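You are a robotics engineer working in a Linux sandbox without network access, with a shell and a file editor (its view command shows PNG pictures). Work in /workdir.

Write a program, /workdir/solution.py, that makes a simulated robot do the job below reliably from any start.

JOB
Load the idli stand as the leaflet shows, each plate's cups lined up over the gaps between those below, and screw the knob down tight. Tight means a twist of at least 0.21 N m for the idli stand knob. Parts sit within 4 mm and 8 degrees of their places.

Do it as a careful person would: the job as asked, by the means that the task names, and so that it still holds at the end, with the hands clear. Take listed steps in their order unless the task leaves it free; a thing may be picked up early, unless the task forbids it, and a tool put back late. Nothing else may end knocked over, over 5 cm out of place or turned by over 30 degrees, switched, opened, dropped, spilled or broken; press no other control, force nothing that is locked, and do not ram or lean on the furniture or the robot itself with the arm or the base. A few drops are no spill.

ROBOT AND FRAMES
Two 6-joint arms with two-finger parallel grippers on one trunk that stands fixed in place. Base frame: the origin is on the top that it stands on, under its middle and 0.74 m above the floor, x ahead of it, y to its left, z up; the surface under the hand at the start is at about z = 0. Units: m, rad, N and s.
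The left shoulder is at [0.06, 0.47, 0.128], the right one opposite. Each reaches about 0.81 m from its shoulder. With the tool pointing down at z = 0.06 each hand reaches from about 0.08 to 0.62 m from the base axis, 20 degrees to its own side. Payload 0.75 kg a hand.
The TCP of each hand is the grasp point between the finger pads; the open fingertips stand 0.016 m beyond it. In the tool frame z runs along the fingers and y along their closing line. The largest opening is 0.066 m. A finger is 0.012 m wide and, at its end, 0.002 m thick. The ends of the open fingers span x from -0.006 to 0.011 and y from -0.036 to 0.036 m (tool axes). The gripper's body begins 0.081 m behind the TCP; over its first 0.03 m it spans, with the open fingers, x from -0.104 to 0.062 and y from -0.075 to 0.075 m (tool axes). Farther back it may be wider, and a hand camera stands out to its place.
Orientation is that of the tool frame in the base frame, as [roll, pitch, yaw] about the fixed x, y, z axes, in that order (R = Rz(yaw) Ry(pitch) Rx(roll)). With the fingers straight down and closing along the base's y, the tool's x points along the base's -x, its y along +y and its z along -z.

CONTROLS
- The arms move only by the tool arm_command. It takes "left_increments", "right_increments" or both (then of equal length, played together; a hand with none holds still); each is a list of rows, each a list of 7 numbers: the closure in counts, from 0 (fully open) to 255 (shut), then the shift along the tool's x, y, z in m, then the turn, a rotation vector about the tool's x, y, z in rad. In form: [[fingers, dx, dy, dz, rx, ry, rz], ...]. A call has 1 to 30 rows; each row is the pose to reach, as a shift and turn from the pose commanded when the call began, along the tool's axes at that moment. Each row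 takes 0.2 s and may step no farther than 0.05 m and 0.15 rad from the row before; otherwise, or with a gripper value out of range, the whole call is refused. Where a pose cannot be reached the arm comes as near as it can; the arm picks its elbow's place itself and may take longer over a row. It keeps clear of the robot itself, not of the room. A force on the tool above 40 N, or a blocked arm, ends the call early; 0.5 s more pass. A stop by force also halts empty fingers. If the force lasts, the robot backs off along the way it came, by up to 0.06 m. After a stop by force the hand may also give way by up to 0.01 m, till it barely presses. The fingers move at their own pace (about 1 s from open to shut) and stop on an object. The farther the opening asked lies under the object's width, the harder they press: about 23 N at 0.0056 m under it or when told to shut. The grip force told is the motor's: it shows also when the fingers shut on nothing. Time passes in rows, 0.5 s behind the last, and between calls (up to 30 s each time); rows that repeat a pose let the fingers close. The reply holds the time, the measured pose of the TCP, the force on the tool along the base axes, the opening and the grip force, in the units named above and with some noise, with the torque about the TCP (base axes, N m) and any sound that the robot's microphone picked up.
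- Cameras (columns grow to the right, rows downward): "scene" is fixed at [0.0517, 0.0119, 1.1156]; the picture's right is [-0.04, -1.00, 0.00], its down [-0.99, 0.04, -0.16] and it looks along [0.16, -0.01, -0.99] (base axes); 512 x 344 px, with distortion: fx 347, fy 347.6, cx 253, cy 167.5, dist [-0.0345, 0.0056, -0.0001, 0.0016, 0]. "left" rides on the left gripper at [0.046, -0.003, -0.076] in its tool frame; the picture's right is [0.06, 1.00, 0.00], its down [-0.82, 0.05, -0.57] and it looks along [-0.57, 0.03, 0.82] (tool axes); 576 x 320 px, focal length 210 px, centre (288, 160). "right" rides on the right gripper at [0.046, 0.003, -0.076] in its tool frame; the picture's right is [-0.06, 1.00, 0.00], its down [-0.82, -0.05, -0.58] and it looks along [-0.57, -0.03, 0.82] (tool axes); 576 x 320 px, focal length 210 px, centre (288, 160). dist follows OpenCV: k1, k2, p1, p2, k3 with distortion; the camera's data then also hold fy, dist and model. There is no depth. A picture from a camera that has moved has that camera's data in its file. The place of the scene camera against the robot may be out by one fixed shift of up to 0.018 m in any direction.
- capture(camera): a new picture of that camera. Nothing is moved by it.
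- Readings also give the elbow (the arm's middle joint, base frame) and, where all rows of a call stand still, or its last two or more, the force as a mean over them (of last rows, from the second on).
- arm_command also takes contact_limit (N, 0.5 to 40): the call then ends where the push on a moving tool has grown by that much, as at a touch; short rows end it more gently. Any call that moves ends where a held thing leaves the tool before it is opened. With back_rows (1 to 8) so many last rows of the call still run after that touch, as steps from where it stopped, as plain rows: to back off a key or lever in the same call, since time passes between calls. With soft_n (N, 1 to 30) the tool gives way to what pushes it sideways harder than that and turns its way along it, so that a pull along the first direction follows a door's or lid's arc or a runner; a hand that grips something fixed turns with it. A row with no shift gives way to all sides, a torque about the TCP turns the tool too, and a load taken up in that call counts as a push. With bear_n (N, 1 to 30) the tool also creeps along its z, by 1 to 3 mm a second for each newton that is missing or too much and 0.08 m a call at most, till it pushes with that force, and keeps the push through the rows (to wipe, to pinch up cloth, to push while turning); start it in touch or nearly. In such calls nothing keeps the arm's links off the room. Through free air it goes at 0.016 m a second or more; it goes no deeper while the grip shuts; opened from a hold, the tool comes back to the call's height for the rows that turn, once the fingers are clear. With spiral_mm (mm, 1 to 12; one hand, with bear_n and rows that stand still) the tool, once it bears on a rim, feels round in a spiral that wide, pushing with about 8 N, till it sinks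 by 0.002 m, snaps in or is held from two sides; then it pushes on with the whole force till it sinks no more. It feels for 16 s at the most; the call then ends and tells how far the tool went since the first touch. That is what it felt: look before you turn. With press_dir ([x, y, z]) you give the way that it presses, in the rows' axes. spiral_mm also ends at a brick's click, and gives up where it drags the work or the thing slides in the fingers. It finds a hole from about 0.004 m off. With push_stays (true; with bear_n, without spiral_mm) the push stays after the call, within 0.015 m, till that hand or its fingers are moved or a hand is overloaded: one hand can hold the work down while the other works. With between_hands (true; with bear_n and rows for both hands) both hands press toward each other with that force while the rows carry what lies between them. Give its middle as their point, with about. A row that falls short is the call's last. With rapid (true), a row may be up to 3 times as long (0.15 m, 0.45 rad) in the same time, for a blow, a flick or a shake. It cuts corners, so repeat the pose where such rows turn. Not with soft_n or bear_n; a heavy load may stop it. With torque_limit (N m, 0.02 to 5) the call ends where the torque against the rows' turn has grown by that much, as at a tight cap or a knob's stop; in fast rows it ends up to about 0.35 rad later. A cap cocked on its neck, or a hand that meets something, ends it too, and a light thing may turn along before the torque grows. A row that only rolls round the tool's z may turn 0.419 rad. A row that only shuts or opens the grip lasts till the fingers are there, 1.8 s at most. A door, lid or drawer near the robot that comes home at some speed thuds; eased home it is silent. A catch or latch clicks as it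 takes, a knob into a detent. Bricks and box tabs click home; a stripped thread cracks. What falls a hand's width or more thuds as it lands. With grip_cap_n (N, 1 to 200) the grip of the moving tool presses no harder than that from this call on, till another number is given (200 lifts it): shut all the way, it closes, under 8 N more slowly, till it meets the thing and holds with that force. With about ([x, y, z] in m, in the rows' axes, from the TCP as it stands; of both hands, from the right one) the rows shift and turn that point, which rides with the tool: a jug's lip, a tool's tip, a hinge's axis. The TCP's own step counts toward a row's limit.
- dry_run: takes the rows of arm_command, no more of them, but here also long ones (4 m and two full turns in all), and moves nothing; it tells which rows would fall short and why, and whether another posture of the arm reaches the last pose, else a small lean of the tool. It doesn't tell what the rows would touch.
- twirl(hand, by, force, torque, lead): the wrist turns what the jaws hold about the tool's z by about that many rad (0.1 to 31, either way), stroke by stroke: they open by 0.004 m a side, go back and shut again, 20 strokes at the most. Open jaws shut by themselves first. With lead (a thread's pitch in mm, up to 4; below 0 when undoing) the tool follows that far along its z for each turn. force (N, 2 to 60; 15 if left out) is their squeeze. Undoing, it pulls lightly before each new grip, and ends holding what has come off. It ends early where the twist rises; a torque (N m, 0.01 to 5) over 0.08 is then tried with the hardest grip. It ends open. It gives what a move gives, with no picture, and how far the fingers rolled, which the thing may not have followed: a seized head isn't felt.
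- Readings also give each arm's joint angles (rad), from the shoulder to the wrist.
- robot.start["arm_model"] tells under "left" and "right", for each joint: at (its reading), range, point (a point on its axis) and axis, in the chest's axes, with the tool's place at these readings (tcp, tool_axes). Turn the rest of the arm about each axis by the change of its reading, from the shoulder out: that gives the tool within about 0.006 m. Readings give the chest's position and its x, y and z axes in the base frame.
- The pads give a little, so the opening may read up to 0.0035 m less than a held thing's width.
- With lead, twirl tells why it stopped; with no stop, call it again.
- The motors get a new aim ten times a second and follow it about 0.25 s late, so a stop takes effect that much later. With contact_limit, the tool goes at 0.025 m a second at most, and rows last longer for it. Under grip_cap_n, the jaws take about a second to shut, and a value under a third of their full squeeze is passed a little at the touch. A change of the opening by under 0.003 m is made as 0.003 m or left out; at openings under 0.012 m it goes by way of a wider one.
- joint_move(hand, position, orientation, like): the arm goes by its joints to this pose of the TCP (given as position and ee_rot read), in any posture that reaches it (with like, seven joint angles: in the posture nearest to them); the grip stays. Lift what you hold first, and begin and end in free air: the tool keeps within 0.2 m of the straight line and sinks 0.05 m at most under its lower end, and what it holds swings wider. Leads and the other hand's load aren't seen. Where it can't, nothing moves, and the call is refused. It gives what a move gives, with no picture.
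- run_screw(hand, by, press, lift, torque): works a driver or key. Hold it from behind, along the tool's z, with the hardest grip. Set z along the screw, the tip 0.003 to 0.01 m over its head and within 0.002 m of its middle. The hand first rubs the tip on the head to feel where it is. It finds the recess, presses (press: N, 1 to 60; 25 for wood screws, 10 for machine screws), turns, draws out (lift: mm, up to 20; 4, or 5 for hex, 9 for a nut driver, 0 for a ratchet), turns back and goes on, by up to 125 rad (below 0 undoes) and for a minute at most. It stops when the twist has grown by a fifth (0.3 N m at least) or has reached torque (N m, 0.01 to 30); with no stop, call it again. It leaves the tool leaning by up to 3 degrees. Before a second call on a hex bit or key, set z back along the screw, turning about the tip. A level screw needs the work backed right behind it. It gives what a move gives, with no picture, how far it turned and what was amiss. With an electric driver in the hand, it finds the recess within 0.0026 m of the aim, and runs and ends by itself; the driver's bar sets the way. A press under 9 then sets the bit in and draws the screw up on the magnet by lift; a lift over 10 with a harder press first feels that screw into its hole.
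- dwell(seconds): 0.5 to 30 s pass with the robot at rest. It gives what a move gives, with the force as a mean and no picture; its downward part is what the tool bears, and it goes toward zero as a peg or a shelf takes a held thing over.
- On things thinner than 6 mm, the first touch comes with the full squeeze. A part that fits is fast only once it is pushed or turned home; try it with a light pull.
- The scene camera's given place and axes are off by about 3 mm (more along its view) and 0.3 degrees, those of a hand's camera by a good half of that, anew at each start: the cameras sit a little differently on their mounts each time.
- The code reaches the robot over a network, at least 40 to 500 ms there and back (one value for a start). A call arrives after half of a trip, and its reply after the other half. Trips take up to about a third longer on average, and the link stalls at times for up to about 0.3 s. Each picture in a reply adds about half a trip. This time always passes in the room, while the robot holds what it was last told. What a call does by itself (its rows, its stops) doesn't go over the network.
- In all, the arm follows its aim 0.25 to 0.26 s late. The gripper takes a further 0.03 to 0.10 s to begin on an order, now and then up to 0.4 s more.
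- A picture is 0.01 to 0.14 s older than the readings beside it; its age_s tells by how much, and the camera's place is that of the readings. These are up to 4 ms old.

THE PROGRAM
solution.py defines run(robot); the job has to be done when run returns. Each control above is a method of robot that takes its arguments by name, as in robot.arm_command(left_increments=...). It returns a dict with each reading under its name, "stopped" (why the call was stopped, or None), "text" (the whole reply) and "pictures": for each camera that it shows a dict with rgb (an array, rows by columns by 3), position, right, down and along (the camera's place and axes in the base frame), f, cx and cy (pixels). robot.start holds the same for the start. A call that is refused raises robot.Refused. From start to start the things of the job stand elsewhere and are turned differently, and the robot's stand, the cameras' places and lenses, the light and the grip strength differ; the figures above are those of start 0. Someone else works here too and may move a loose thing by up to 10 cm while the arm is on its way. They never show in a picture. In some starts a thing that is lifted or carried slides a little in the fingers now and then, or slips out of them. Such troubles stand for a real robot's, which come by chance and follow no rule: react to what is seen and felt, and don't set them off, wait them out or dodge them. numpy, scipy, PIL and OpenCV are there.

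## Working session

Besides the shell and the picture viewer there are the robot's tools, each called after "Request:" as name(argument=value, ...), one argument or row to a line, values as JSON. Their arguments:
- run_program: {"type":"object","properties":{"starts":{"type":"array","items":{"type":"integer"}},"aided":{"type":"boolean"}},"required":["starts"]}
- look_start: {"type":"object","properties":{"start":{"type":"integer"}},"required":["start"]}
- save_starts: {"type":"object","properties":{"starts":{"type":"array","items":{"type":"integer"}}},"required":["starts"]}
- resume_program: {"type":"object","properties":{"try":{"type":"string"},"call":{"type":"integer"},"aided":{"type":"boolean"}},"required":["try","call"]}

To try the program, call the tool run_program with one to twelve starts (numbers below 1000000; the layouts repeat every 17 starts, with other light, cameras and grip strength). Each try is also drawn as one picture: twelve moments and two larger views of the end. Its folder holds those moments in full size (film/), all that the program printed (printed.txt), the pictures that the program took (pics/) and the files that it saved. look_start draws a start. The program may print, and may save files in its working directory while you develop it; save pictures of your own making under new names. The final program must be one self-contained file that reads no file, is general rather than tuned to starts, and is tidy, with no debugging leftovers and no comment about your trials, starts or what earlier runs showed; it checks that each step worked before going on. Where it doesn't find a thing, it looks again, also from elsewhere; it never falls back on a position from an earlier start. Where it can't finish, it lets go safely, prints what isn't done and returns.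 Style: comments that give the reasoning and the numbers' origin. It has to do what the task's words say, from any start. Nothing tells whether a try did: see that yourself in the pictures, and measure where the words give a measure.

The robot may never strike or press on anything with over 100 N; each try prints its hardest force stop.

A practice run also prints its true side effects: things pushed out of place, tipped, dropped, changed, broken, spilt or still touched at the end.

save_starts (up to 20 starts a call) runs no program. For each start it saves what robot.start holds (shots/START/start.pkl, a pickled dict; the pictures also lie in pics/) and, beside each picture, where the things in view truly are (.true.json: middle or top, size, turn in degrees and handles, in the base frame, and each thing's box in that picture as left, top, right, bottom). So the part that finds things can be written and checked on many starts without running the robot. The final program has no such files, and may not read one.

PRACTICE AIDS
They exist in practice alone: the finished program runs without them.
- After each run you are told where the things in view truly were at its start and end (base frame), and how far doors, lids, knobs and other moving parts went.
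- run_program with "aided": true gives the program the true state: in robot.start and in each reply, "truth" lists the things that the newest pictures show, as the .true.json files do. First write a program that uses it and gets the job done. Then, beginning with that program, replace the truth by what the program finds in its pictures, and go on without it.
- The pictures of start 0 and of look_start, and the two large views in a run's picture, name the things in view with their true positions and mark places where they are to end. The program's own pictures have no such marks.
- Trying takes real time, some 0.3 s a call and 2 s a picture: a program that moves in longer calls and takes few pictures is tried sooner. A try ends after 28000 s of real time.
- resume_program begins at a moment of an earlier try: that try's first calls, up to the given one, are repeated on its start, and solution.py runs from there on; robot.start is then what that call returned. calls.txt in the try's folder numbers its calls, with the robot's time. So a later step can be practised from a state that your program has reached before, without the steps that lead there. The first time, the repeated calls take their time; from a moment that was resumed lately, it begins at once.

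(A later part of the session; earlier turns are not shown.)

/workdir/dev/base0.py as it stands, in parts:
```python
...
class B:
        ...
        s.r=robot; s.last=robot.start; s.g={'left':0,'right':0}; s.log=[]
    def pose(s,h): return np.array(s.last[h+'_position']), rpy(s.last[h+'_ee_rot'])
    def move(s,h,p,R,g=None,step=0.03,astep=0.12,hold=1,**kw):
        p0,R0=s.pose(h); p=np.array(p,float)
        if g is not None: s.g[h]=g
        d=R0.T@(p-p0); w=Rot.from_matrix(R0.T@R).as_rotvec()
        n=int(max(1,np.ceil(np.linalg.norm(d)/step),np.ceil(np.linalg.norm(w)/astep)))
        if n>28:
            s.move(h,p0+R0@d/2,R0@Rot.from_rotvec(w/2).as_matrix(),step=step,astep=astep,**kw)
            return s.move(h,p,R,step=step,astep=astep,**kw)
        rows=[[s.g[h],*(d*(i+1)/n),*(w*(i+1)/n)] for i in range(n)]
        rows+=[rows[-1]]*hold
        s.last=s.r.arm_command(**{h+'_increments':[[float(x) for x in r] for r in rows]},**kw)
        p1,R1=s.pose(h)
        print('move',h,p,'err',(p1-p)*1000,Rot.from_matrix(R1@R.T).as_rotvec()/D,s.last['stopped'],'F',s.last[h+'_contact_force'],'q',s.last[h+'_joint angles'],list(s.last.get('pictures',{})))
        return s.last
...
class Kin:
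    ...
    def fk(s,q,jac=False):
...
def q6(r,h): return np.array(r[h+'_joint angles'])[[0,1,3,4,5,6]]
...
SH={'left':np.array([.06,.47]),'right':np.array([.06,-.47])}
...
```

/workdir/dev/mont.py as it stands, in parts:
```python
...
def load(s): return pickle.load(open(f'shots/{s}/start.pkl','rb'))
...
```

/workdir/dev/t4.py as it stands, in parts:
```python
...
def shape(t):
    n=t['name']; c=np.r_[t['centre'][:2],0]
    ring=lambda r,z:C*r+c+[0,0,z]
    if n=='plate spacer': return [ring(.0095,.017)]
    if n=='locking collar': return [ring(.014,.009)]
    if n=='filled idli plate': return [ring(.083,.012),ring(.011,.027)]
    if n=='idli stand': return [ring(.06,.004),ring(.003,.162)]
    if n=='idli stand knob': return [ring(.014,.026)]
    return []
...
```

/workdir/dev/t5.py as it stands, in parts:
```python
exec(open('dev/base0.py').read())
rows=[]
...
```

View /workdir/v/a.png

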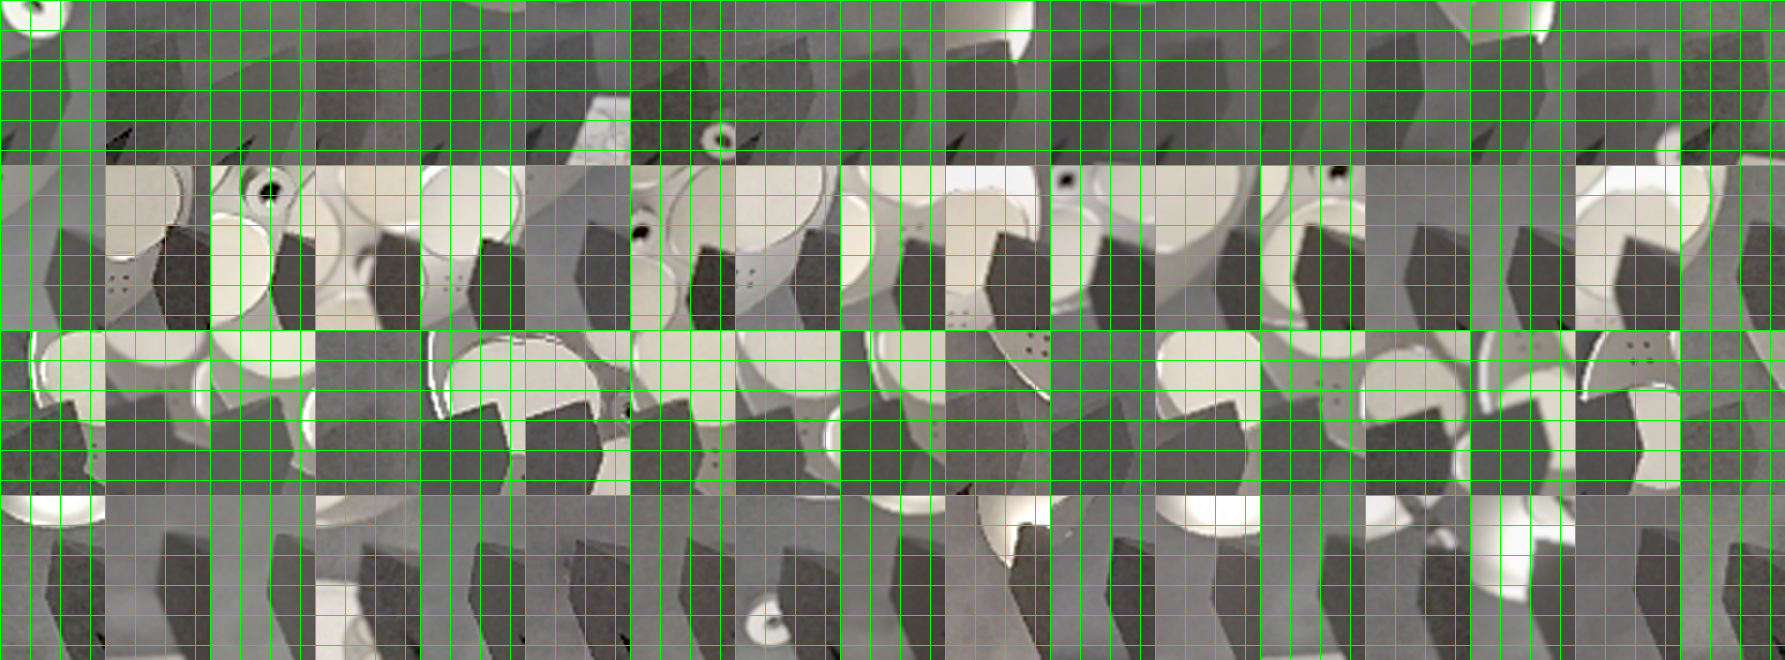

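```bash
cd /workdir; cat > dev/fit0.py <<'E'
exec(open('dev/base0.py').read())
from scipy.optimize import least_squares
from scipy.ndimage import map_coordinates
def camof(p): return np.array(p['position']),np.c_[p['right'],p['down'],p['along']]
def free_mask(c):
    m=np.ones((320,576),np.uint8)
    if c=='left': polys=[[(0,128),(216,100),(226,128),(140,320),(0,320)],[(576,158),(515,158),(356,110),(347,135),(410,320),(576,320)]]
    else: polys=[[(0,162),(70,160),(217,112),(226,137),(163,320),(0,320)],[(576,136),(360,101),(352,125),(437,320),(576,320)]]
    for p in polys: cv2.fillPoly(m,[np.array(p,np.int32)],0)
    m[:2]=0;m[-2:]=0;m[:,:2]=0;m[:,-2:]=0
    return m
G=dict(rc=0.046,rb=0.0275,zb=0.011,zr=0.012,zs=0.004,rh=0.011)
def circ(c,r,z,n):
    a=np.linspace(0,2*np.pi,n,endpoint=False); u=np.c_[np.cos(a),np.sin(a),0*a]
    return np.r_[c[:2],z]+r*u, np.c_[-u[:,1],u[:,0],0*a], u
def model(things,pos,G,ph):
    P=[];T=[];K=[]
    for k,t in enumerate(things):
        n=t['name']; c=np.array(t['centre'],float)
        def add(cc,r,z,m,kind,far=False):
            p,tt,u=circ(cc,r,z,m); keep=np.ones(m,bool) if not far else ((pos-p)*u).sum(1)<0.0
            P.append(p[keep]);T.append(tt[keep]);K.extend([(k,kind)]*keep.sum())
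        if n=='filled idli plate':
            add(c,.083,G['zr'],48,1,True)
            for j in range(4):
                a=ph[k]+j*np.pi/2; add(c+G['rc']*np.array([np.cos(a),np.sin(a),0]),G['rb'],G['zb'],24,0)
        if n=='idli stand': add(c,.06,G['zs'],48,2)
        if n=='plate spacer': add(c,.0093,.017,16,3,True)
        if n=='locking collar': add(c,.0138,.009,16,3,True)
        if n=='idli stand knob': add(c,.015,.025,16,4,True)
    return np.vstack(P),np.vstack(T),np.array(K)
def proj(P,pos,Rc,p):
    X=(P-pos)@Rc; z=np.maximum(X[:,2:],1e-3); return X[:,:2]/z*p['f']+[p['cx']-.5,p['cy']-.5]
def samp(im,uv): return cv2.remap(im,uv[...,0].astype(np.float32),uv[...,1].astype(np.float32),cv2.INTER_LINEAR,borderMode=cv2.BORDER_REPLICATE)
def pose(x,pos,Rc,piv):
    R=Rot.from_rotvec(x[3:]).as_matrix(); return piv+R@(pos-piv)+x[:3],R@Rc
def normals(P,T,pos,Rc,p):
    uv=proj(P,pos,Rc,p); t=proj(P+1e-4*T,pos,Rc,p)-uv; t/=np.linalg.norm(t,axis=1)[:,None]+1e-12
    return uv,np.c_[-t[:,1],t[:,0]]
def vis(uv,m):
    u=np.clip(np.round(uv).astype(int),0,[575,319]); return m[u[:,1],u[:,0]]>0
def edges(L,uv,n,w):
    s=np.arange(-w-1,w+1.01,0.5); pr=samp(L,uv[:,None]+s[None,:,None]*n[:,None])
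    g=pr[:,2:]-pr[:,:-2]; s=s[1:-1]; g=-g   # bright inside
    sc=g*np.exp(-0.5*(s/w)**2); k=np.clip(sc.argmax(1),1,len(s)-2); i=np.arange(len(k))
    a,b,c=g[i,k-1],g[i,k],g[i,k+1]; off=np.clip(0.5*(a-c)/np.minimum(a-2*b+c,-1e-6),-1,1)*.5
    return s[k]+off,b
def solve(r,c,things,ph,x0=None):
    p=r['pictures'][c]; pos0,Rc0=camof(p); piv=np.array(r['read'][c+'_position']); m=free_mask(c)
    L=cv2.GaussianBlur(np.sqrt(p['rgb'].astype(np.float32).mean(2)/255),(0,0),.6)
    P,T,K=model(things,pos0,G,ph)
    uv,n=normals(P,T,pos0,Rc0,p); ok=((P-pos0)@Rc0[:,2]>0.03)&(np.linalg.norm(P-pos0,axis=1)<0.55); P,T,K=P[ok],T[ok],K[ok]
    uv,n=normals(P,T,pos0,Rc0,p); sgn=np.sign(((proj(P+1e-4*np.c_[T[:,1],-T[:,0],0*T[:,0]],pos0,Rc0,p)-uv)*n).sum(1))[:,None]
    n=n*sgn
    def score(x,Ls,d):
        u=proj(P,*pose(x,pos0,Rc0,piv),p); v=vis(u,m)
        g=samp(Ls,(u-d*n)[None])[0]-samp(Ls,(u+d*n)[None])[0]
        return (np.clip(g,-.15,.15)*v).sum()
    L2=cv2.GaussianBlur(L,(0,0),1.5); rng=np.random.default_rng(0)
    sig=np.array([.004]*3+[.035]*3); mu=np.zeros(6)
    X=mu+rng.normal(size=(2500,6))*sig
    for it in range(7):
        S=np.array([score(x,L2,2.) for x in X]); best=X[np.argsort(-S)[:15]]; sig=sig*.55
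        X=np.vstack([best,np.repeat(best,20,0)+rng.normal(size=(300,6))*sig])
    x=best[0]
    for w in (4,3,2,2,1.5):
        uv,n=normals(P,T,*pose(x,pos0,Rc0,piv),p); n=n*sgn; d,g=edges(L,uv,n,w); v=vis(uv,m)&(g>0.02)
        tg=uv+n*d[:,None]
        if v.sum()<20: return None
        f=lambda x:np.r_[((proj(P[v],*pose(x,pos0,Rc0,piv),p)-tg[v])*n[v]).sum(1),x[:3]/.03]
        R=least_squares(f,x,loss='cauchy',f_scale=.5,x_scale=[.001]*3+[.01]*3); x=R.x
    cov=np.linalg.inv(R.jac.T@R.jac+1e-9*np.eye(6))*.5**2*4
    return dict(x=x,sd=np.sqrt(np.diag(cov)),cov=cov,n=v.sum(),nv=vis(uv,m).sum(),res=np.median(abs(R.fun)),P=P[v],K=K[v],tg=tg[v],nn=n[v])
E
cat > dev/t6.py <<'E'
exec(open('dev/fit0.py').read())
import sys
run=sys.argv[1]
log=pickle.load(open(f'runs/{run}/log.pkl','rb'))
things={}
for name,c,r in log:
    for t in r['truth']: things[tuple(t['centre'])]=t
things=list(things.values())
# cup phase: try the two offsets against the scene picture
p=log[0][2]['pictures']['scene']; ph={}
for k,t in enumerate(things):
    if t['name']=='filled idli plate': ph[k]=(t['yaw']+(45 if t['centre'][1]>0.05 else 0))*D
out=[];ims=[]
for i,(name,c,r) in enumerate(log):
    if c=='scene': continue
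    s=solve(r,c,things,ph); out.append((i,s))
    if s is None: continue
    print(i,c[0],name[-12:].ljust(12),(s['x'][:3]*1e3).round(1),(s['x'][3:]/D).round(1),'sd',(s['sd'][:3].max()*1e3).round(1),(s['sd'][3:].max()/D).round(2),s['n'],s['nv'],s['res'].round(2))
    p=r['pictures'][c]; im=cv2.resize(p['rgb'][:,:,::-1],None,fx=1.5,fy=1.5)
    for u in proj(model(things,camof(p)[0],G,ph)[0],*pose(s['x'],*camof(p),np.array(r['read'][c+'_position'])),p): 
        if abs(u).max()<1e4: cv2.circle(im,tuple(np.round((u+.5)*1.5-.5).astype(int)),1,(0,255,0),-1)
    ims.append(im[::-1,::-1])
    if len(sys.argv)>2 and i>=int(sys.argv[2]): break
pickle.dump((things,ph,out),open(f'runs/{run}/fit.pkl','wb'))
cv2.imwrite('v/a.png',np.vstack([np.hstack([ims[2],ims[3]]),np.hstack([ims[7],ims[10]])]))
E
time python3 dev/t6.py 006_start0 11
```

```text
1 l survey       [-0.5 -3.1  1.2] [-1.6  1.  -1.1] sd 3.0 0.44 74 199 0.32
2 l survey       [-3.8  1.  -1.9] [-2.7 -0.  -0.8] sd 3.3 0.58 84 172 0.19
3 l survey       [-0.8  1.9  0.2] [-2.   1.7 -0.9] sd 2.5 0.44 149 312 0.28
4 l survey       [ 1.4 -0.1  2.8] [-1.1  2.5 -0.9] sd 3.7 0.69 162 247 0.31
5 l survey       [-4.3  0.8  1.7] [-0.9  2.2 -0.6] sd 3.7 0.67 112 199 0.39
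6 l survey       [-0.6 -1.3  1.2] [-1.1  1.8 -0.7] sd 2.0 0.35 146 232 0.37
7 l li plate0.13 [-0.1 -1.9  3. ] [-1.2  0.5  0.4] sd 1.0 0.21 195 224 0.4
8 l i plate0.055 [4.2 1.5 6. ] [-0.6  0.3  0.1] sd 0.8 0.19 186 257 0.51
9 l e spacer0.13 [0.3 2.1 1.7] [ 0.4  1.9 -0. ] sd 1.2 0.24 172 224 0.4
10 l  spacer0.055 [-3.8  4.3  3.3] [0.8 1.2 0.6] sd 1.0 0.32 164 191 0.53
11 l e spacer0.13 [-1.4 -0.3 -1.1] [-0.1  1.5  1.1] sd 1.0 0.29 103 191 0.17
real	0m3.449s
user	0m3.542s
sys	0m0.067s
```

View /workdir/v/a.png

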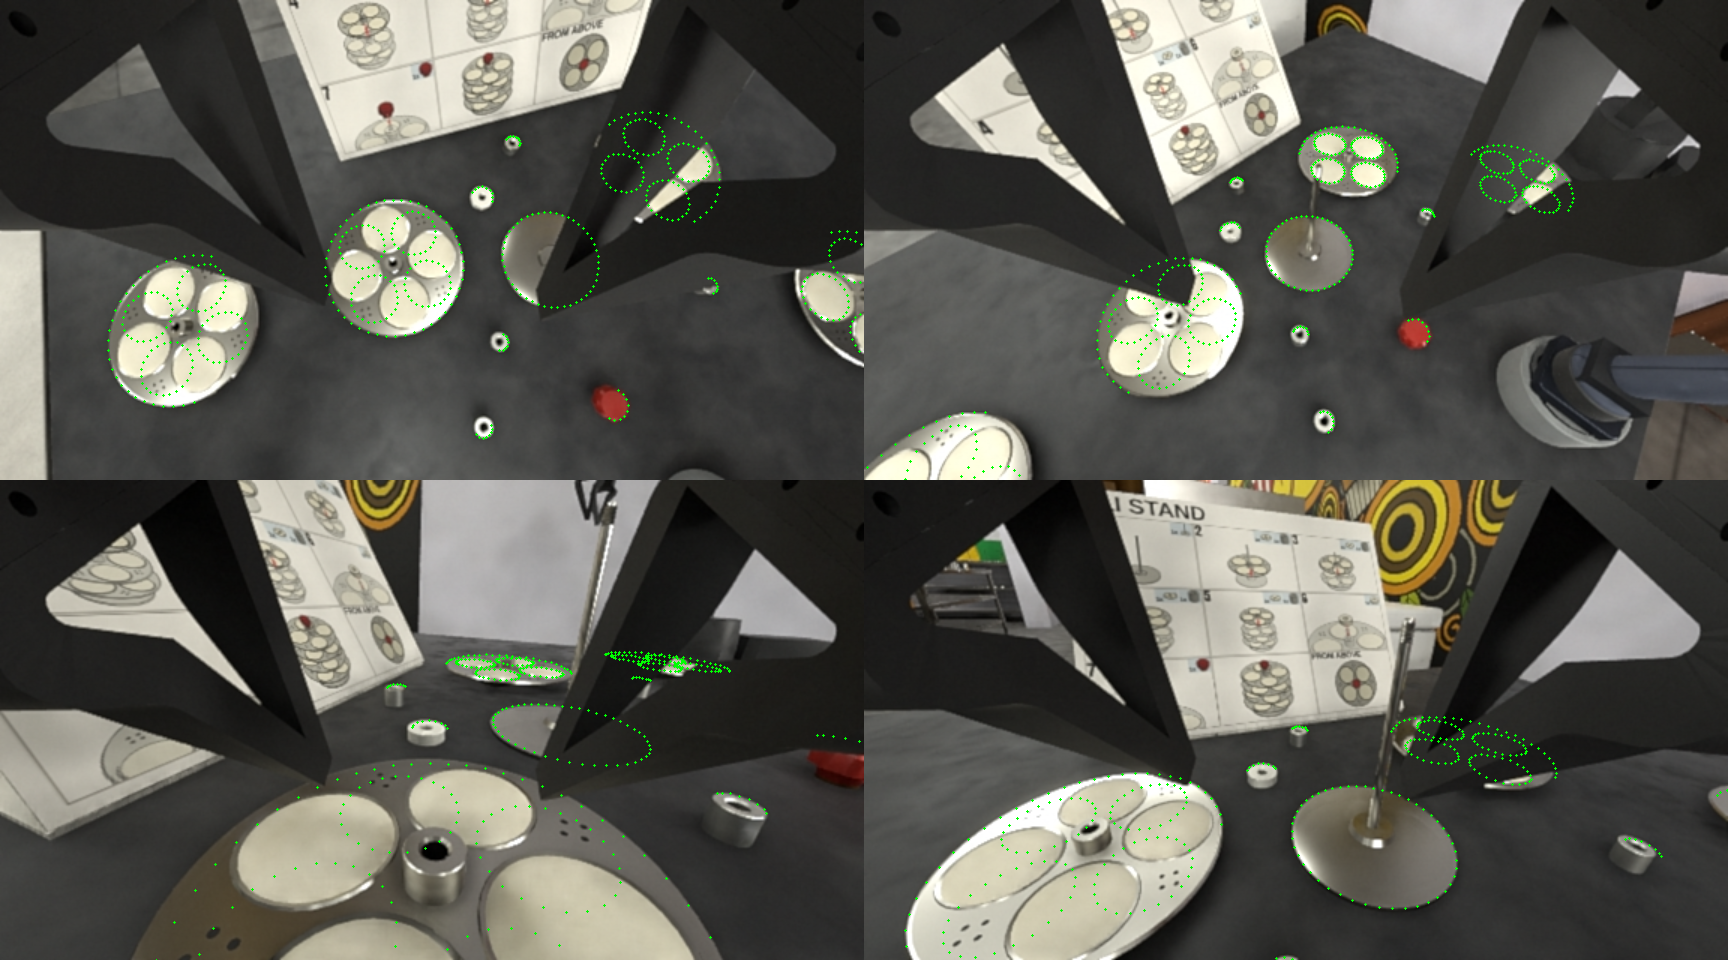

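```bash
cd /workdir; sed -i "s/(t\['yaw'\]+(45 if t\['centre'\]\[1\]>0.05 else 0))\*D/t['yaw']*D/" dev/t6.py; cat > dev/t7.py <<'E'
exec(open('dev/fit0.py').read())
import sys
# joint refinement of geometry over all pictures
from scipy.sparse import lil_matrix
for run in sys.argv[1:]:
    log=pickle.load(open(f'runs/{run}/log.pkl','rb')); things,ph,out=pickle.load(open(f'runs/{run}/fit.pkl','rb'))
    out=[(i,s) for i,s in out if s and s['n']>60]
    names=['rc','rb','zb','zr','zs','rr','rs']; nt=len(things)
    pre=[]
    for i,s in out:
        name,c,r=log[i]; p=r['pictures'][c]; K=s['K']; P=s['P']
        ctr=np.array([things[k]['centre'] for k in K[:,0]]); ctr[:,2]=0
        rel=P-ctr; rel[:,2]=0; cupdir=np.zeros_like(P); rad=rel/np.linalg.norm(rel,axis=1)[:,None]
        for j in np.where(K[:,1]==0)[0]:
            a=np.arctan2(rel[j,1],rel[j,0]); a=ph[K[j,0]]+np.round((a-ph[K[j,0]])/(np.pi/2))*np.pi/2
            cupdir[j]=[np.cos(a),np.sin(a),0]; rad[j]=(rel[j]-G['rc']*cupdir[j])/G['rb']
        pre.append((p,camof(p),np.array(r['read'][c+'_position']),K,P,rel,cupdir,rad,s))
    def res(z):
        g=z[:7]; ob=z[7:7+3*nt].reshape(-1,3); X=z[7+3*nt:].reshape(-1,6); R=[]
        for (p,(pos,Rc),piv,K,P,rel,cupdir,rad,s),x in zip(pre,X):
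            k=K[:,1]; Q=P+cupdir*g[0]+rad*((k==0)*g[1]+(k==1)*g[5]+(k==2)*g[6])[:,None]
            Q[:,2]+=(k==0)*g[2]+(k==1)*g[3]+(k==2)*g[4]
            o=ob[K[:,0]]; Q[:,:2]+=o[:,:2]+o[:,2:]*np.c_[-rel[:,1],rel[:,0]]
            R.append(((proj(Q,*pose(x,pos,Rc,piv),p)-s['tg'])*s['nn']).sum(1))
        return np.r_[np.concatenate(R),(ob/[.0003,.0003,.005]).ravel()*.5,g/.01]
    z=np.r_[np.zeros(7+3*nt),np.concatenate([s['x'] for i,s in out])]
    n=len(res(z)); S=lil_matrix((n,len(z))); S[:,:7+3*nt]=1; o=0
    for j,(i,s) in enumerate(out): S[o:o+s['n'],7+3*nt+6*j:13+3*nt+6*j]=1; o+=s['n']
    R=least_squares(res,z,jac_sparsity=S,loss='soft_l1',f_scale=.3,x_scale='jac',max_nfev=40)
    base=dict(G,rr=.083,rs=.06)
    print(run,{n:round((base[n]+v)*1e3,2) for n,v in zip(names,R.x)},np.median(abs(R.fun)))
E
for s in 0 9 12; do python3 dev/t6.py 006_start$s > v/t6_$s.txt; done; time python3 dev/t7.py 006_start0 006_start9 006_start12
```

```text
006_start0 {'rc': np.float64(46.53), 'rb': np.float64(28.35), 'zb': np.float64(13.58), 'zr': np.float64(13.94), 'zs': np.float64(3.8), 'rr': np.float64(82.23), 'rs': np.float64(60.25)} 0.24498812393727704
006_start9 {'rc': np.float64(46.53), 'rb': np.float64(28.34), 'zb': np.float64(13.57), 'zr': np.float64(13.98), 'zs': np.float64(3.42), 'rr': np.float64(82.02), 'rs': np.float64(60.21)} 0.23247346197800292
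006_start12 {'rc': np.float64(46.56), 'rb': np.float64(28.55), 'zb': np.float64(13.35), 'zr': np.float64(13.75), 'zs': np.float64(3.45), 'rr': np.float64(82.43), 'rs': np.float64(60.38)} 0.26880255995041513
real	0m9.579s
user	0m11.301s
sys	0m0.138s
```

```bash
cd /workdir; sed -i "s/^G=dict.*/G=dict(rc=0.0465,rb=0.0284,zb=0.0135,zr=0.014,zs=0.0037,rh=0.011)/; s/add(c,.083,G\['zr'\]/add(c,.0823,G['zr']/" dev/fit0.py; for s in 0 9 12; do python3 dev/t6.py 006_start$s > v/t6_$s.txt; done; python3 dev/t7.py 006_start0 006_start9 006_start12; cut -c1-90 v/t6_9.txt
cat > dev/t8.py <<'E'
exec(open('dev/fit0.py').read())
import sys
# which simple model explains the pose errors?
for run in sys.argv[1:]:
    log=pickle.load(open(f'runs/{run}/log.pkl','rb')); things,ph,out=pickle.load(open(f'runs/{run}/fit.pkl','rb'))
    st=pickle.load(open(f'runs/{run}/start.pkl','rb'))
    for h in ('left','right'):
        K=Kin(st['arm_model'][h],np.array([0,0,.128]))
        dat=[]
        for i,s in out:
            name,c,r=log[i]
            if c!=h or s is None or s['n']<70 or s['n']<.7*s['nv'] or s['sd'][3:].max()>.8*D: continue
            q=q6(r['read'],h); p,R,J=K.fk(q,True)
            dat.append((i,q,p,R,J,s))
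        def cols(kind,q,p,R,J):
            if kind=='toolrot': return np.vstack([np.zeros((3,3)),R])
            if kind=='tooltr': return np.vstack([R,np.zeros((3,3))])
            if kind=='baserot': return np.vstack([np.cross(np.eye(3),p-np.r_[SH[h],0]).T,np.eye(3)])
            if kind=='wrot': return np.vstack([np.zeros((3,3)),np.eye(3)])
            if kind=='basetr': return np.vstack([np.eye(3),np.zeros((3,3))])
            if kind=='joint': return J
            if kind=='jointrot': return np.vstack([0*J[:3],J[3:]])
            if kind=='sag': return J[:,1:5]*(J[2,1:5])
            if kind=='sin': return np.hstack([J*np.sin(q),J*np.cos(q)])
        print(run,h,len(dat))
        for kinds in (['toolrot','tooltr'],['wrot','basetr'],['joint'],['joint','tooltr'],['joint','tooltr','sag'],['joint','toolrot','tooltr'],['joint','toolrot','tooltr','baserot','basetr'],['joint','toolrot','tooltr','baserot','basetr','sag'],['joint','toolrot','tooltr','sin']):
            A_=[];b=[];raw=[]
            for i,q,p,R,J,s in dat:
                M=np.hstack([cols(k,q,p,R,J) for k in kinds]); W=np.linalg.cholesky(np.linalg.inv(s['cov']+np.diag([.0005]*3+[.002]*3)**2)).T
                A_.append(W@M);b.append(W@s['x']);raw.append(M)
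            A_=np.vstack(A_);b=np.concatenate(b)
            z=least_squares(lambda z:np.r_[A_@z-b,z/.1],np.zeros(A_.shape[1]),loss='soft_l1').x
            e=np.array([d[5]['x']-M@z for d,M in zip(dat,raw)])
            print('  ',' '.join(kinds).ljust(45),'chi %.2f'%np.sqrt(np.mean((A_@z-b)**2)),(np.median(abs(e[:,:3]),0)*1e3).round(1),(np.median(abs(e[:,3:]),0)/D).round(2), (z*1e3).round(0) if kinds in(['joint','tooltr','sag'],) else '')
E
python3 dev/t8.py 006_start0 006_start9
```

```text
006_start0 {'rc': np.float64(46.56), 'rb': np.float64(28.46), 'zb': np.float64(13.86), 'zr': np.float64(14.17), 'zs': np.float64(3.7), 'rr': np.float64(82.8), 'rs': np.float64(60.28)} 0.2578816809019905
006_start9 {'rc': np.float64(46.55), 'rb': np.float64(28.5), 'zb': np.float64(13.84), 'zr': np.float64(14.21), 'zs': np.float64(3.32), 'rr': np.float64(82.69), 'rs': np.float64(60.28)} 0.2465931613570823
006_start12 {'rc': np.float64(46.6), 'rb': np.float64(28.71), 'zb': np.float64(13.6), 'zr': np.float64(13.9), 'zs': np.float64(3.34), 'rr': np.float64(83.1), 'rs': np.float64(60.45)} 0.28772235609767904
1 l survey       [-1.3 -1.   0.6] [0.2 1.  2. ] sd 1.6 0.31 239 242 0.27
2 l survey       [-0.8 -1.9  2.1] [0.7 1.  1.8] sd 3.7 0.69 179 182 0.19
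3 l survey       [0.7 1.5 0.7] [1.1 0.6 1.8] sd 1.9 0.33 299 313 0.36
4 l survey       [-1.2  0.7 -1.2] [1.  0.1 2.1] sd 2.5 0.46 175 196 0.31
5 l survey       [-0.7  1.4 -0.8] [ 1.  -0.6  2. ] sd 2.0 0.37 195 212 0.29
6 l survey       [1.4 1.2 0.2] [0.6 1.3 1.9] sd 2.0 0.34 181 187 0.27
7 l li plate0.13 [-0.3  0.4 -0.6] [-0.1  2.   1.4] sd 0.7 0.16 156 156 0.2
8 l i plate0.055 [-0.5  0.2 -0.4] [-0.2  2.2  1.3] sd 0.3 0.14 154 163 0.3
9 l e spacer0.13 [ 3.1  2.6 -2.4] [0.2 0.8 2. ] sd 0.5 0.15 209 224 0.34
10 l  spacer0.055 [ 4.1  3.6 -2. ] [0.2 0.5 2. ] sd 0.5 0.16 142 154 0.31
11 l e spacer0.13 [ 1.7  2.7 -1.9] [0.2 0.7 2.1] sd 0.6 0.17 175 190 0.28
12 l  spacer0.055 [ 3.4  3.5 -1.7] [-0.1  0.5  2. ] sd 0.4 0.2 100 106 0.32
13 l li plate0.13 [-0.8  0.5 -1.3] [-0.1  0.1  2.2] sd 1.0 0.32 147 151 0.38
14 l i plate0.055 [-0.2  2.6 -2. ] [-0.4 -1.   1.4] sd 0.4 0.3 96 115 0.43
15 l g collar0.13 [ 2.5  2.9 -2.2] [0.1 0.8 1.9] sd 0.7 0.19 154 166 0.25
16 l  collar0.055 [ 3.3  3.4 -1.7] [0.1 0.7 2. ] sd 0.3 0.12 111 122 0.34
17 l rod215       [-0.1  1.3 -2.9] [0.7 1.7 1.5] sd 2.4 0.43 163 168 0.18
18 l rod190       [ 0.2  1.5 -2.8] [0.7 1.8 1.5] sd 1.7 0.34 174 179 0.17
19 l rod215       [-0.2  2.2 -2.6] [0.2 1.3 1.7] sd 2.0 0.45 122 126 0.16
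20 l rod190       [-0.2  2.7 -2.9] [0.2 1.3 1.7] sd 2.1 0.53 110 113 0.22
21 l rod215       [-1.6  2.2 -3.2] [-0.3  0.2  1.9] sd 4.3 1.16 67 68 0.25
22 l rod190       [-0.1  1.4 -2.7] [-0.1  0.7  2. ] sd 2.3 0.68 88 89 0.22
23 l stand        [ 2.   1.5 -1. ] [0.7 1.3 1.8] sd 1.5 0.36 156 157 0.16
24 l stand        [ 1.5  1.7 -3. ] [0.3 1.6 1.5] sd 1.3 0.3 112 113 0.19
25 l stand        [ 0.9  1.8 -1.8] [0.5 1.5 1.7] sd 0.9 0.21 157 166 0.18
26 l stand        [ 1.5  1.  -0.7] [0.9 0.8 1.9] sd 1.6 0.34 242 253 0.28
27 r survey       [ 3.8  5.6 -2.1] [ 2.8 -0.2  1.5] sd 3.6 0.55 169 173 0.34
28 r survey       [ 2.   1.8 -4.4] [ 3.2 -0.9  0.9] sd 4.1 0.82 177 177 0.29
29 r survey       [-1.9  2.7 -3.6] [3.2 1.  1.1] sd 1.6 0.3 291 292 0.25
30 r survey       [-6.1  6.2 -3.2] [2.4 1.4 1. ] sd 1.9 0.37 231 244 0.21
31 r survey       [-7.9  7.1 -3.7] [1.8 2.5 0.9] sd 2.7 0.45 124 144 0.15
32 r survey       [-3.4  6.  -0.1] [2.5 0.8 0.7] sd 1.1 0.22 216 237 0.23
33 r li plate0.13 [4.2 3.3 3.6] [ 2.4 -0.4 -1.6] sd 0.9 0.21 195 198 0.31
34 r i plate0.055 [5.7 1.2 2.3] [ 1.8 -0.8 -2.2] sd 0.5 0.2 231 247 0.32
35 r e spacer0.13 [-3.1  2.5 -3.6] [ 0.8  2.  -0.5] sd 0.6 0.14 282 286 0.3
36 r  spacer0.055 [-1.6  0.5 -3.4] [ 0.7  2.1 -0.9] sd 0.5 0.17 197 211 0.43
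37 r li plate0.13 [ 7.2 -3.2  3.6] [ 1.5 -1.8 -1.5] sd 1.7 0.57 134 135 0.38
38 r i plate0.055 [ 6.3 -6.5  2.2] [ 0.8 -2.  -2.2] sd 0.4 0.26 87 99 0.24
39 r and knob0.13 [-3.4  4.  -3.2] [1.9 2.2 0. ] sd 0.4 0.12 248 252 0.33
40 r nd knob0.055 [-2.8  4.3 -2.5] [ 1.7  2.1 -0.5] sd 0.3 0.15 152 164 0.3
41 r rod215       [-1.5  1.3 -2.7] [1.5 1.4 0.9] sd 4.0 0.68 110 116 0.37
42 r rod190       [-1.5  0.7 -3.1] [1.6 1.3 0.7] sd 2.1 0.45 121 125 0.3
43 r rod215       [0.1 2.2 0.6] [2.3 0.7 0.4] sd 2.5 0.41 178 179 0.26
44 r rod190       [0.6 3.  0.7] [2.3 0.8 0.1] sd 2.5 0.43 166 167 0.27
45 r rod215       [0.6 4.4 4.1] [ 2.7  0.6 -0. ] sd 1.4 0.2 191 191 0.22
46 r rod190       [0.6 4.1 4.2] [ 2.7  0.4 -0.3] sd 1.3 0.19 203 204 0.29
47 r stand        [-1.7  5.2 -1.9] [2.5 1.3 0.7] sd 0.9 0.22 207 210 0.17
48 r stand        [0.2 4.2 1.2] [ 2.1  0.8 -0.3] sd 1.4 0.28 153 153 0.16
49 r stand        [0.4 4.6 0.6] [ 2.2  0.9 -0.5] sd 1.0 0.23 196 197 0.21
50 r stand        [-3.   5.1 -2.3] [2.4 1.3 1.1] sd 1.1 0.22 242 246 0.28
006_start0 left 28
   toolrot tooltr                                chi 4.64 [0.8 0.9 1. ] [0.66 0.73 0.69] 
   wrot basetr                                   chi 3.28 [0.9 0.8 1. ] [0.36 0.43 0.48] 
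   joint                                         chi 1.05 [0.7 0.5 0.6] [0.14 0.26 0.09] 
   joint tooltr                                  chi 1.03 [0.9 0.5 0.7] [0.13 0.29 0.09] 
   joint tooltr sag                              chi 1.03 [0.8 0.5 0.7] [0.12 0.27 0.09] [ -8.  -6.   9.  32.  -1. -17.   0.  -1.   0.  -1.  20.  13. -24.]
   joint toolrot tooltr                          chi 0.96 [0.8 0.5 0.8] [0.09 0.17 0.09] 
   joint toolrot tooltr baserot basetr           chi 0.52 [0.6 0.4 0.4] [0.09 0.1  0.06] 
   joint toolrot tooltr baserot basetr sag       chi 0.51 [0.5 0.3 0.4] [0.09 0.11 0.05] 
   joint toolrot tooltr sin                      chi 0.90 [0.8 0.5 0.8] [0.11 0.16 0.11] 
006_start0 right 20
   toolrot tooltr                                chi 2.86 [1.5 1.  0.7] [0.38 0.34 0.37] 
   wrot basetr                                   chi 1.86 [1.5 0.6 0.6] [0.12 0.22 0.24] 
   joint                                         chi 1.37 [1.8 0.9 0.9] [0.1  0.57 0.18] 
   joint tooltr                                  chi 1.08 [1.8 0.5 0.6] [0.11 0.53 0.18] 
   joint tooltr sag                              chi 1.04 [1.9 0.6 0.4] [0.11 0.53 0.16] [  4.  -3.   8. -18.   2. -35.   2.  -1.  -1.   4.   7. -23. -20.]
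   joint toolrot tooltr                          chi 0.84 [0.9 0.4 0.3] [0.1  0.24 0.13] 
   joint toolrot tooltr baserot basetr           chi 0.48 [0.5 0.2 0.4] [0.06 0.1  0.07] 
   joint toolrot tooltr baserot basetr sag       chi 0.47 [0.5 0.2 0.4] [0.07 0.11 0.07] 
   joint toolrot tooltr sin                      chi 0.76 [0.7 0.4 0.5] [0.07 0.16 0.06] 
006_start9 left 25
   toolrot tooltr                                chi 2.46 [1.5 0.9 0.9] [0.26 0.55 0.2 ] 
   wrot basetr                                   chi 2.49 [1.  1.  0.9] [0.33 0.4  0.17] 
   joint                                         chi 1.01 [0.8 0.4 0.5] [0.11 0.18 0.1 ] 
   joint tooltr                                  chi 1.00 [0.8 0.2 0.5] [0.06 0.11 0.1 ] 
   joint tooltr sag                              chi 0.99 [0.8 0.2 0.6] [0.06 0.1  0.1 ] [ -4.   7.  -9.   3.  14.  30.  -1.   0.  -1.   2. -22.   2.  21.]
   joint toolrot tooltr                          chi 0.95 [0.5 0.3 0.6] [0.08 0.11 0.08] 
   joint toolrot tooltr baserot basetr           chi 0.59 [0.6 0.3 0.3] [0.07 0.09 0.07] 
   joint toolrot tooltr baserot basetr sag       chi 0.57 [0.6 0.4 0.3] [0.07 0.09 0.06] 
   joint toolrot tooltr sin                      chi 0.81 [0.5 0.3 0.5] [0.07 0.1  0.1 ] 
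006_start9 right 23
   toolrot tooltr                                chi 7.91 [3.8 1.3 1.6] [0.56 0.99 1.11] 
   wrot basetr                                   chi 6.57 [2.3 1.5 1.8] [0.45 0.56 0.72] 
   joint                                         chi 1.42 [1.3 0.8 0.3] [0.07 0.27 0.09] 
   joint tooltr                                  chi 1.33 [1.2 0.6 0.5] [0.06 0.22 0.11] 
   joint tooltr sag                              chi 1.19 [1.1 0.7 0.5] [0.08 0.23 0.11] [-12.  -9.  26.  47. -25. -21.   1.  -0.   2. -15.  73.  12. -68.]
   joint toolrot tooltr                          chi 1.30 [0.7 0.6 0.5] [0.06 0.13 0.06] 
   joint toolrot tooltr baserot basetr           chi 0.45 [0.3 0.3 0.2] [0.06 0.1  0.05] 
   joint toolrot tooltr baserot basetr sag       chi 0.43 [0.4 0.3 0.3] [0.06 0.11 0.03] 
   joint toolrot tooltr sin                      chi 0.95 [0.6 0.7 0.4] [0.08 0.12 0.11] 
```

```bash
cd /workdir; cat > dev/t9.py <<'E'
exec(open('dev/fit0.py').read())
def get(run,i):
    log=pickle.load(open(f'runs/{run}/log.pkl','rb')); things,ph,out=pickle.load(open(f'runs/{run}/fit.pkl','rb'))
    name,c,r=log[i]; s=dict(out)[i]; p=r['pictures'][c]
    return p,pose(s['x'],*camof(p),np.array(r['read'][c+'_position'])),things,np.array(r['read'][c+'_position'])
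def elev(run,i,name,z0,z1,half,ppm,g=.7):
    # picture resampled on the vertical plane through the thing's axis, facing the camera; grid 5 mm
    p,(pos,Rc),things,tcp=get(run,i)
    t=min([t for t in things if t['name']==name],key=lambda t:np.linalg.norm(np.array(t['centre'])[:2]-tcp[:2])); c=np.r_[t['centre'][:2],0]
    u=np.cross(c-pos,[0,0,1]); u/=np.linalg.norm(u)
    a,z=np.meshgrid(np.arange(-half,half,1/ppm),np.arange(z1,z0,-1/ppm))
    P=c+a[...,None]*1e-3*u+z[...,None]*1e-3*np.array([0,0,1.])
    uv=proj(P.reshape(-1,3),pos,Rc,p).reshape(*a.shape,2).astype(np.float32)
    im=cv2.remap(p['rgb'][:,:,::-1],uv[...,0],uv[...,1],cv2.INTER_CUBIC); im=(255*(im/255.)**g).astype(np.uint8)
    for v in range(-half,half,5): im[::6,int((v+half)*ppm)]=(0,255,0)
    for v in range(z0+5,z1+1,5): im[int((z1-v)*ppm),::6]=(0,255,0)
    cv2.putText(im,'z1=%d el=%.0f'%(z1,np.arctan2(pos[2]-(z0+z1)/2e3,np.linalg.norm((pos-c)[:2]))/D),(2,12),0,.45,(0,255,255))
    return im
def top(run,i,name,z,half,ppm,g=.7):
    p,(pos,Rc),things,tcp=get(run,i)
    t=min([t for t in things if t['name']==name],key=lambda t:np.linalg.norm(np.array(t['centre'])[:2]-tcp[:2])); c=np.r_[t['centre'][:2],z*1e-3]
    u=np.cross(c-pos,[0,0,1]); u/=np.linalg.norm(u); w=np.cross([0,0,1],u)
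    a,b=np.meshgrid(np.arange(-half,half,1/ppm),np.arange(half,-half,-1/ppm))
    P=c+a[...,None]*1e-3*u+b[...,None]*1e-3*w
    uv=proj(P.reshape(-1,3),pos,Rc,p).reshape(*a.shape,2).astype(np.float32)
    im=cv2.remap(p['rgb'][:,:,::-1],uv[...,0],uv[...,1],cv2.INTER_CUBIC); im=(255*(im/255.)**g).astype(np.uint8)
    for v in range(-half,half,5): im[::6,int((v+half)*ppm)]=(0,255,0); im[int((v+half)*ppm),::6]=(0,255,0)
    return im
a=np.hstack([top('006_start0',8,'filled idli plate',27,20,7.5),top('006_start9',34,'filled idli plate',27,20,7.5),top('006_start0',10,'plate spacer',17,20,7.5),top('006_start9',36,'plate spacer',17,20,7.5),top('006_start0',16,'locking collar',9,20,7.5),top('006_start0',18,'idli stand knob',26,20,7.5)])
b=np.hstack([elev('006_start0',20,'idli stand',130,170,20,7.5),elev('006_start0',22,'idli stand',130,170,20,7.5),elev('006_start9',42,'idli stand',130,170,20,7.5),elev('006_start9',44,'idli stand',130,170,20,7.5),elev('006_start0',12,'idli stand',-10,30,20,7.5),elev('006_start9',36,'idli stand knob',-10,30,20,7.5)])
cv2.imwrite('v/a.png',np.vstack([a,b]))
E
python3 dev/t9.py
```

```text
(no output)
```

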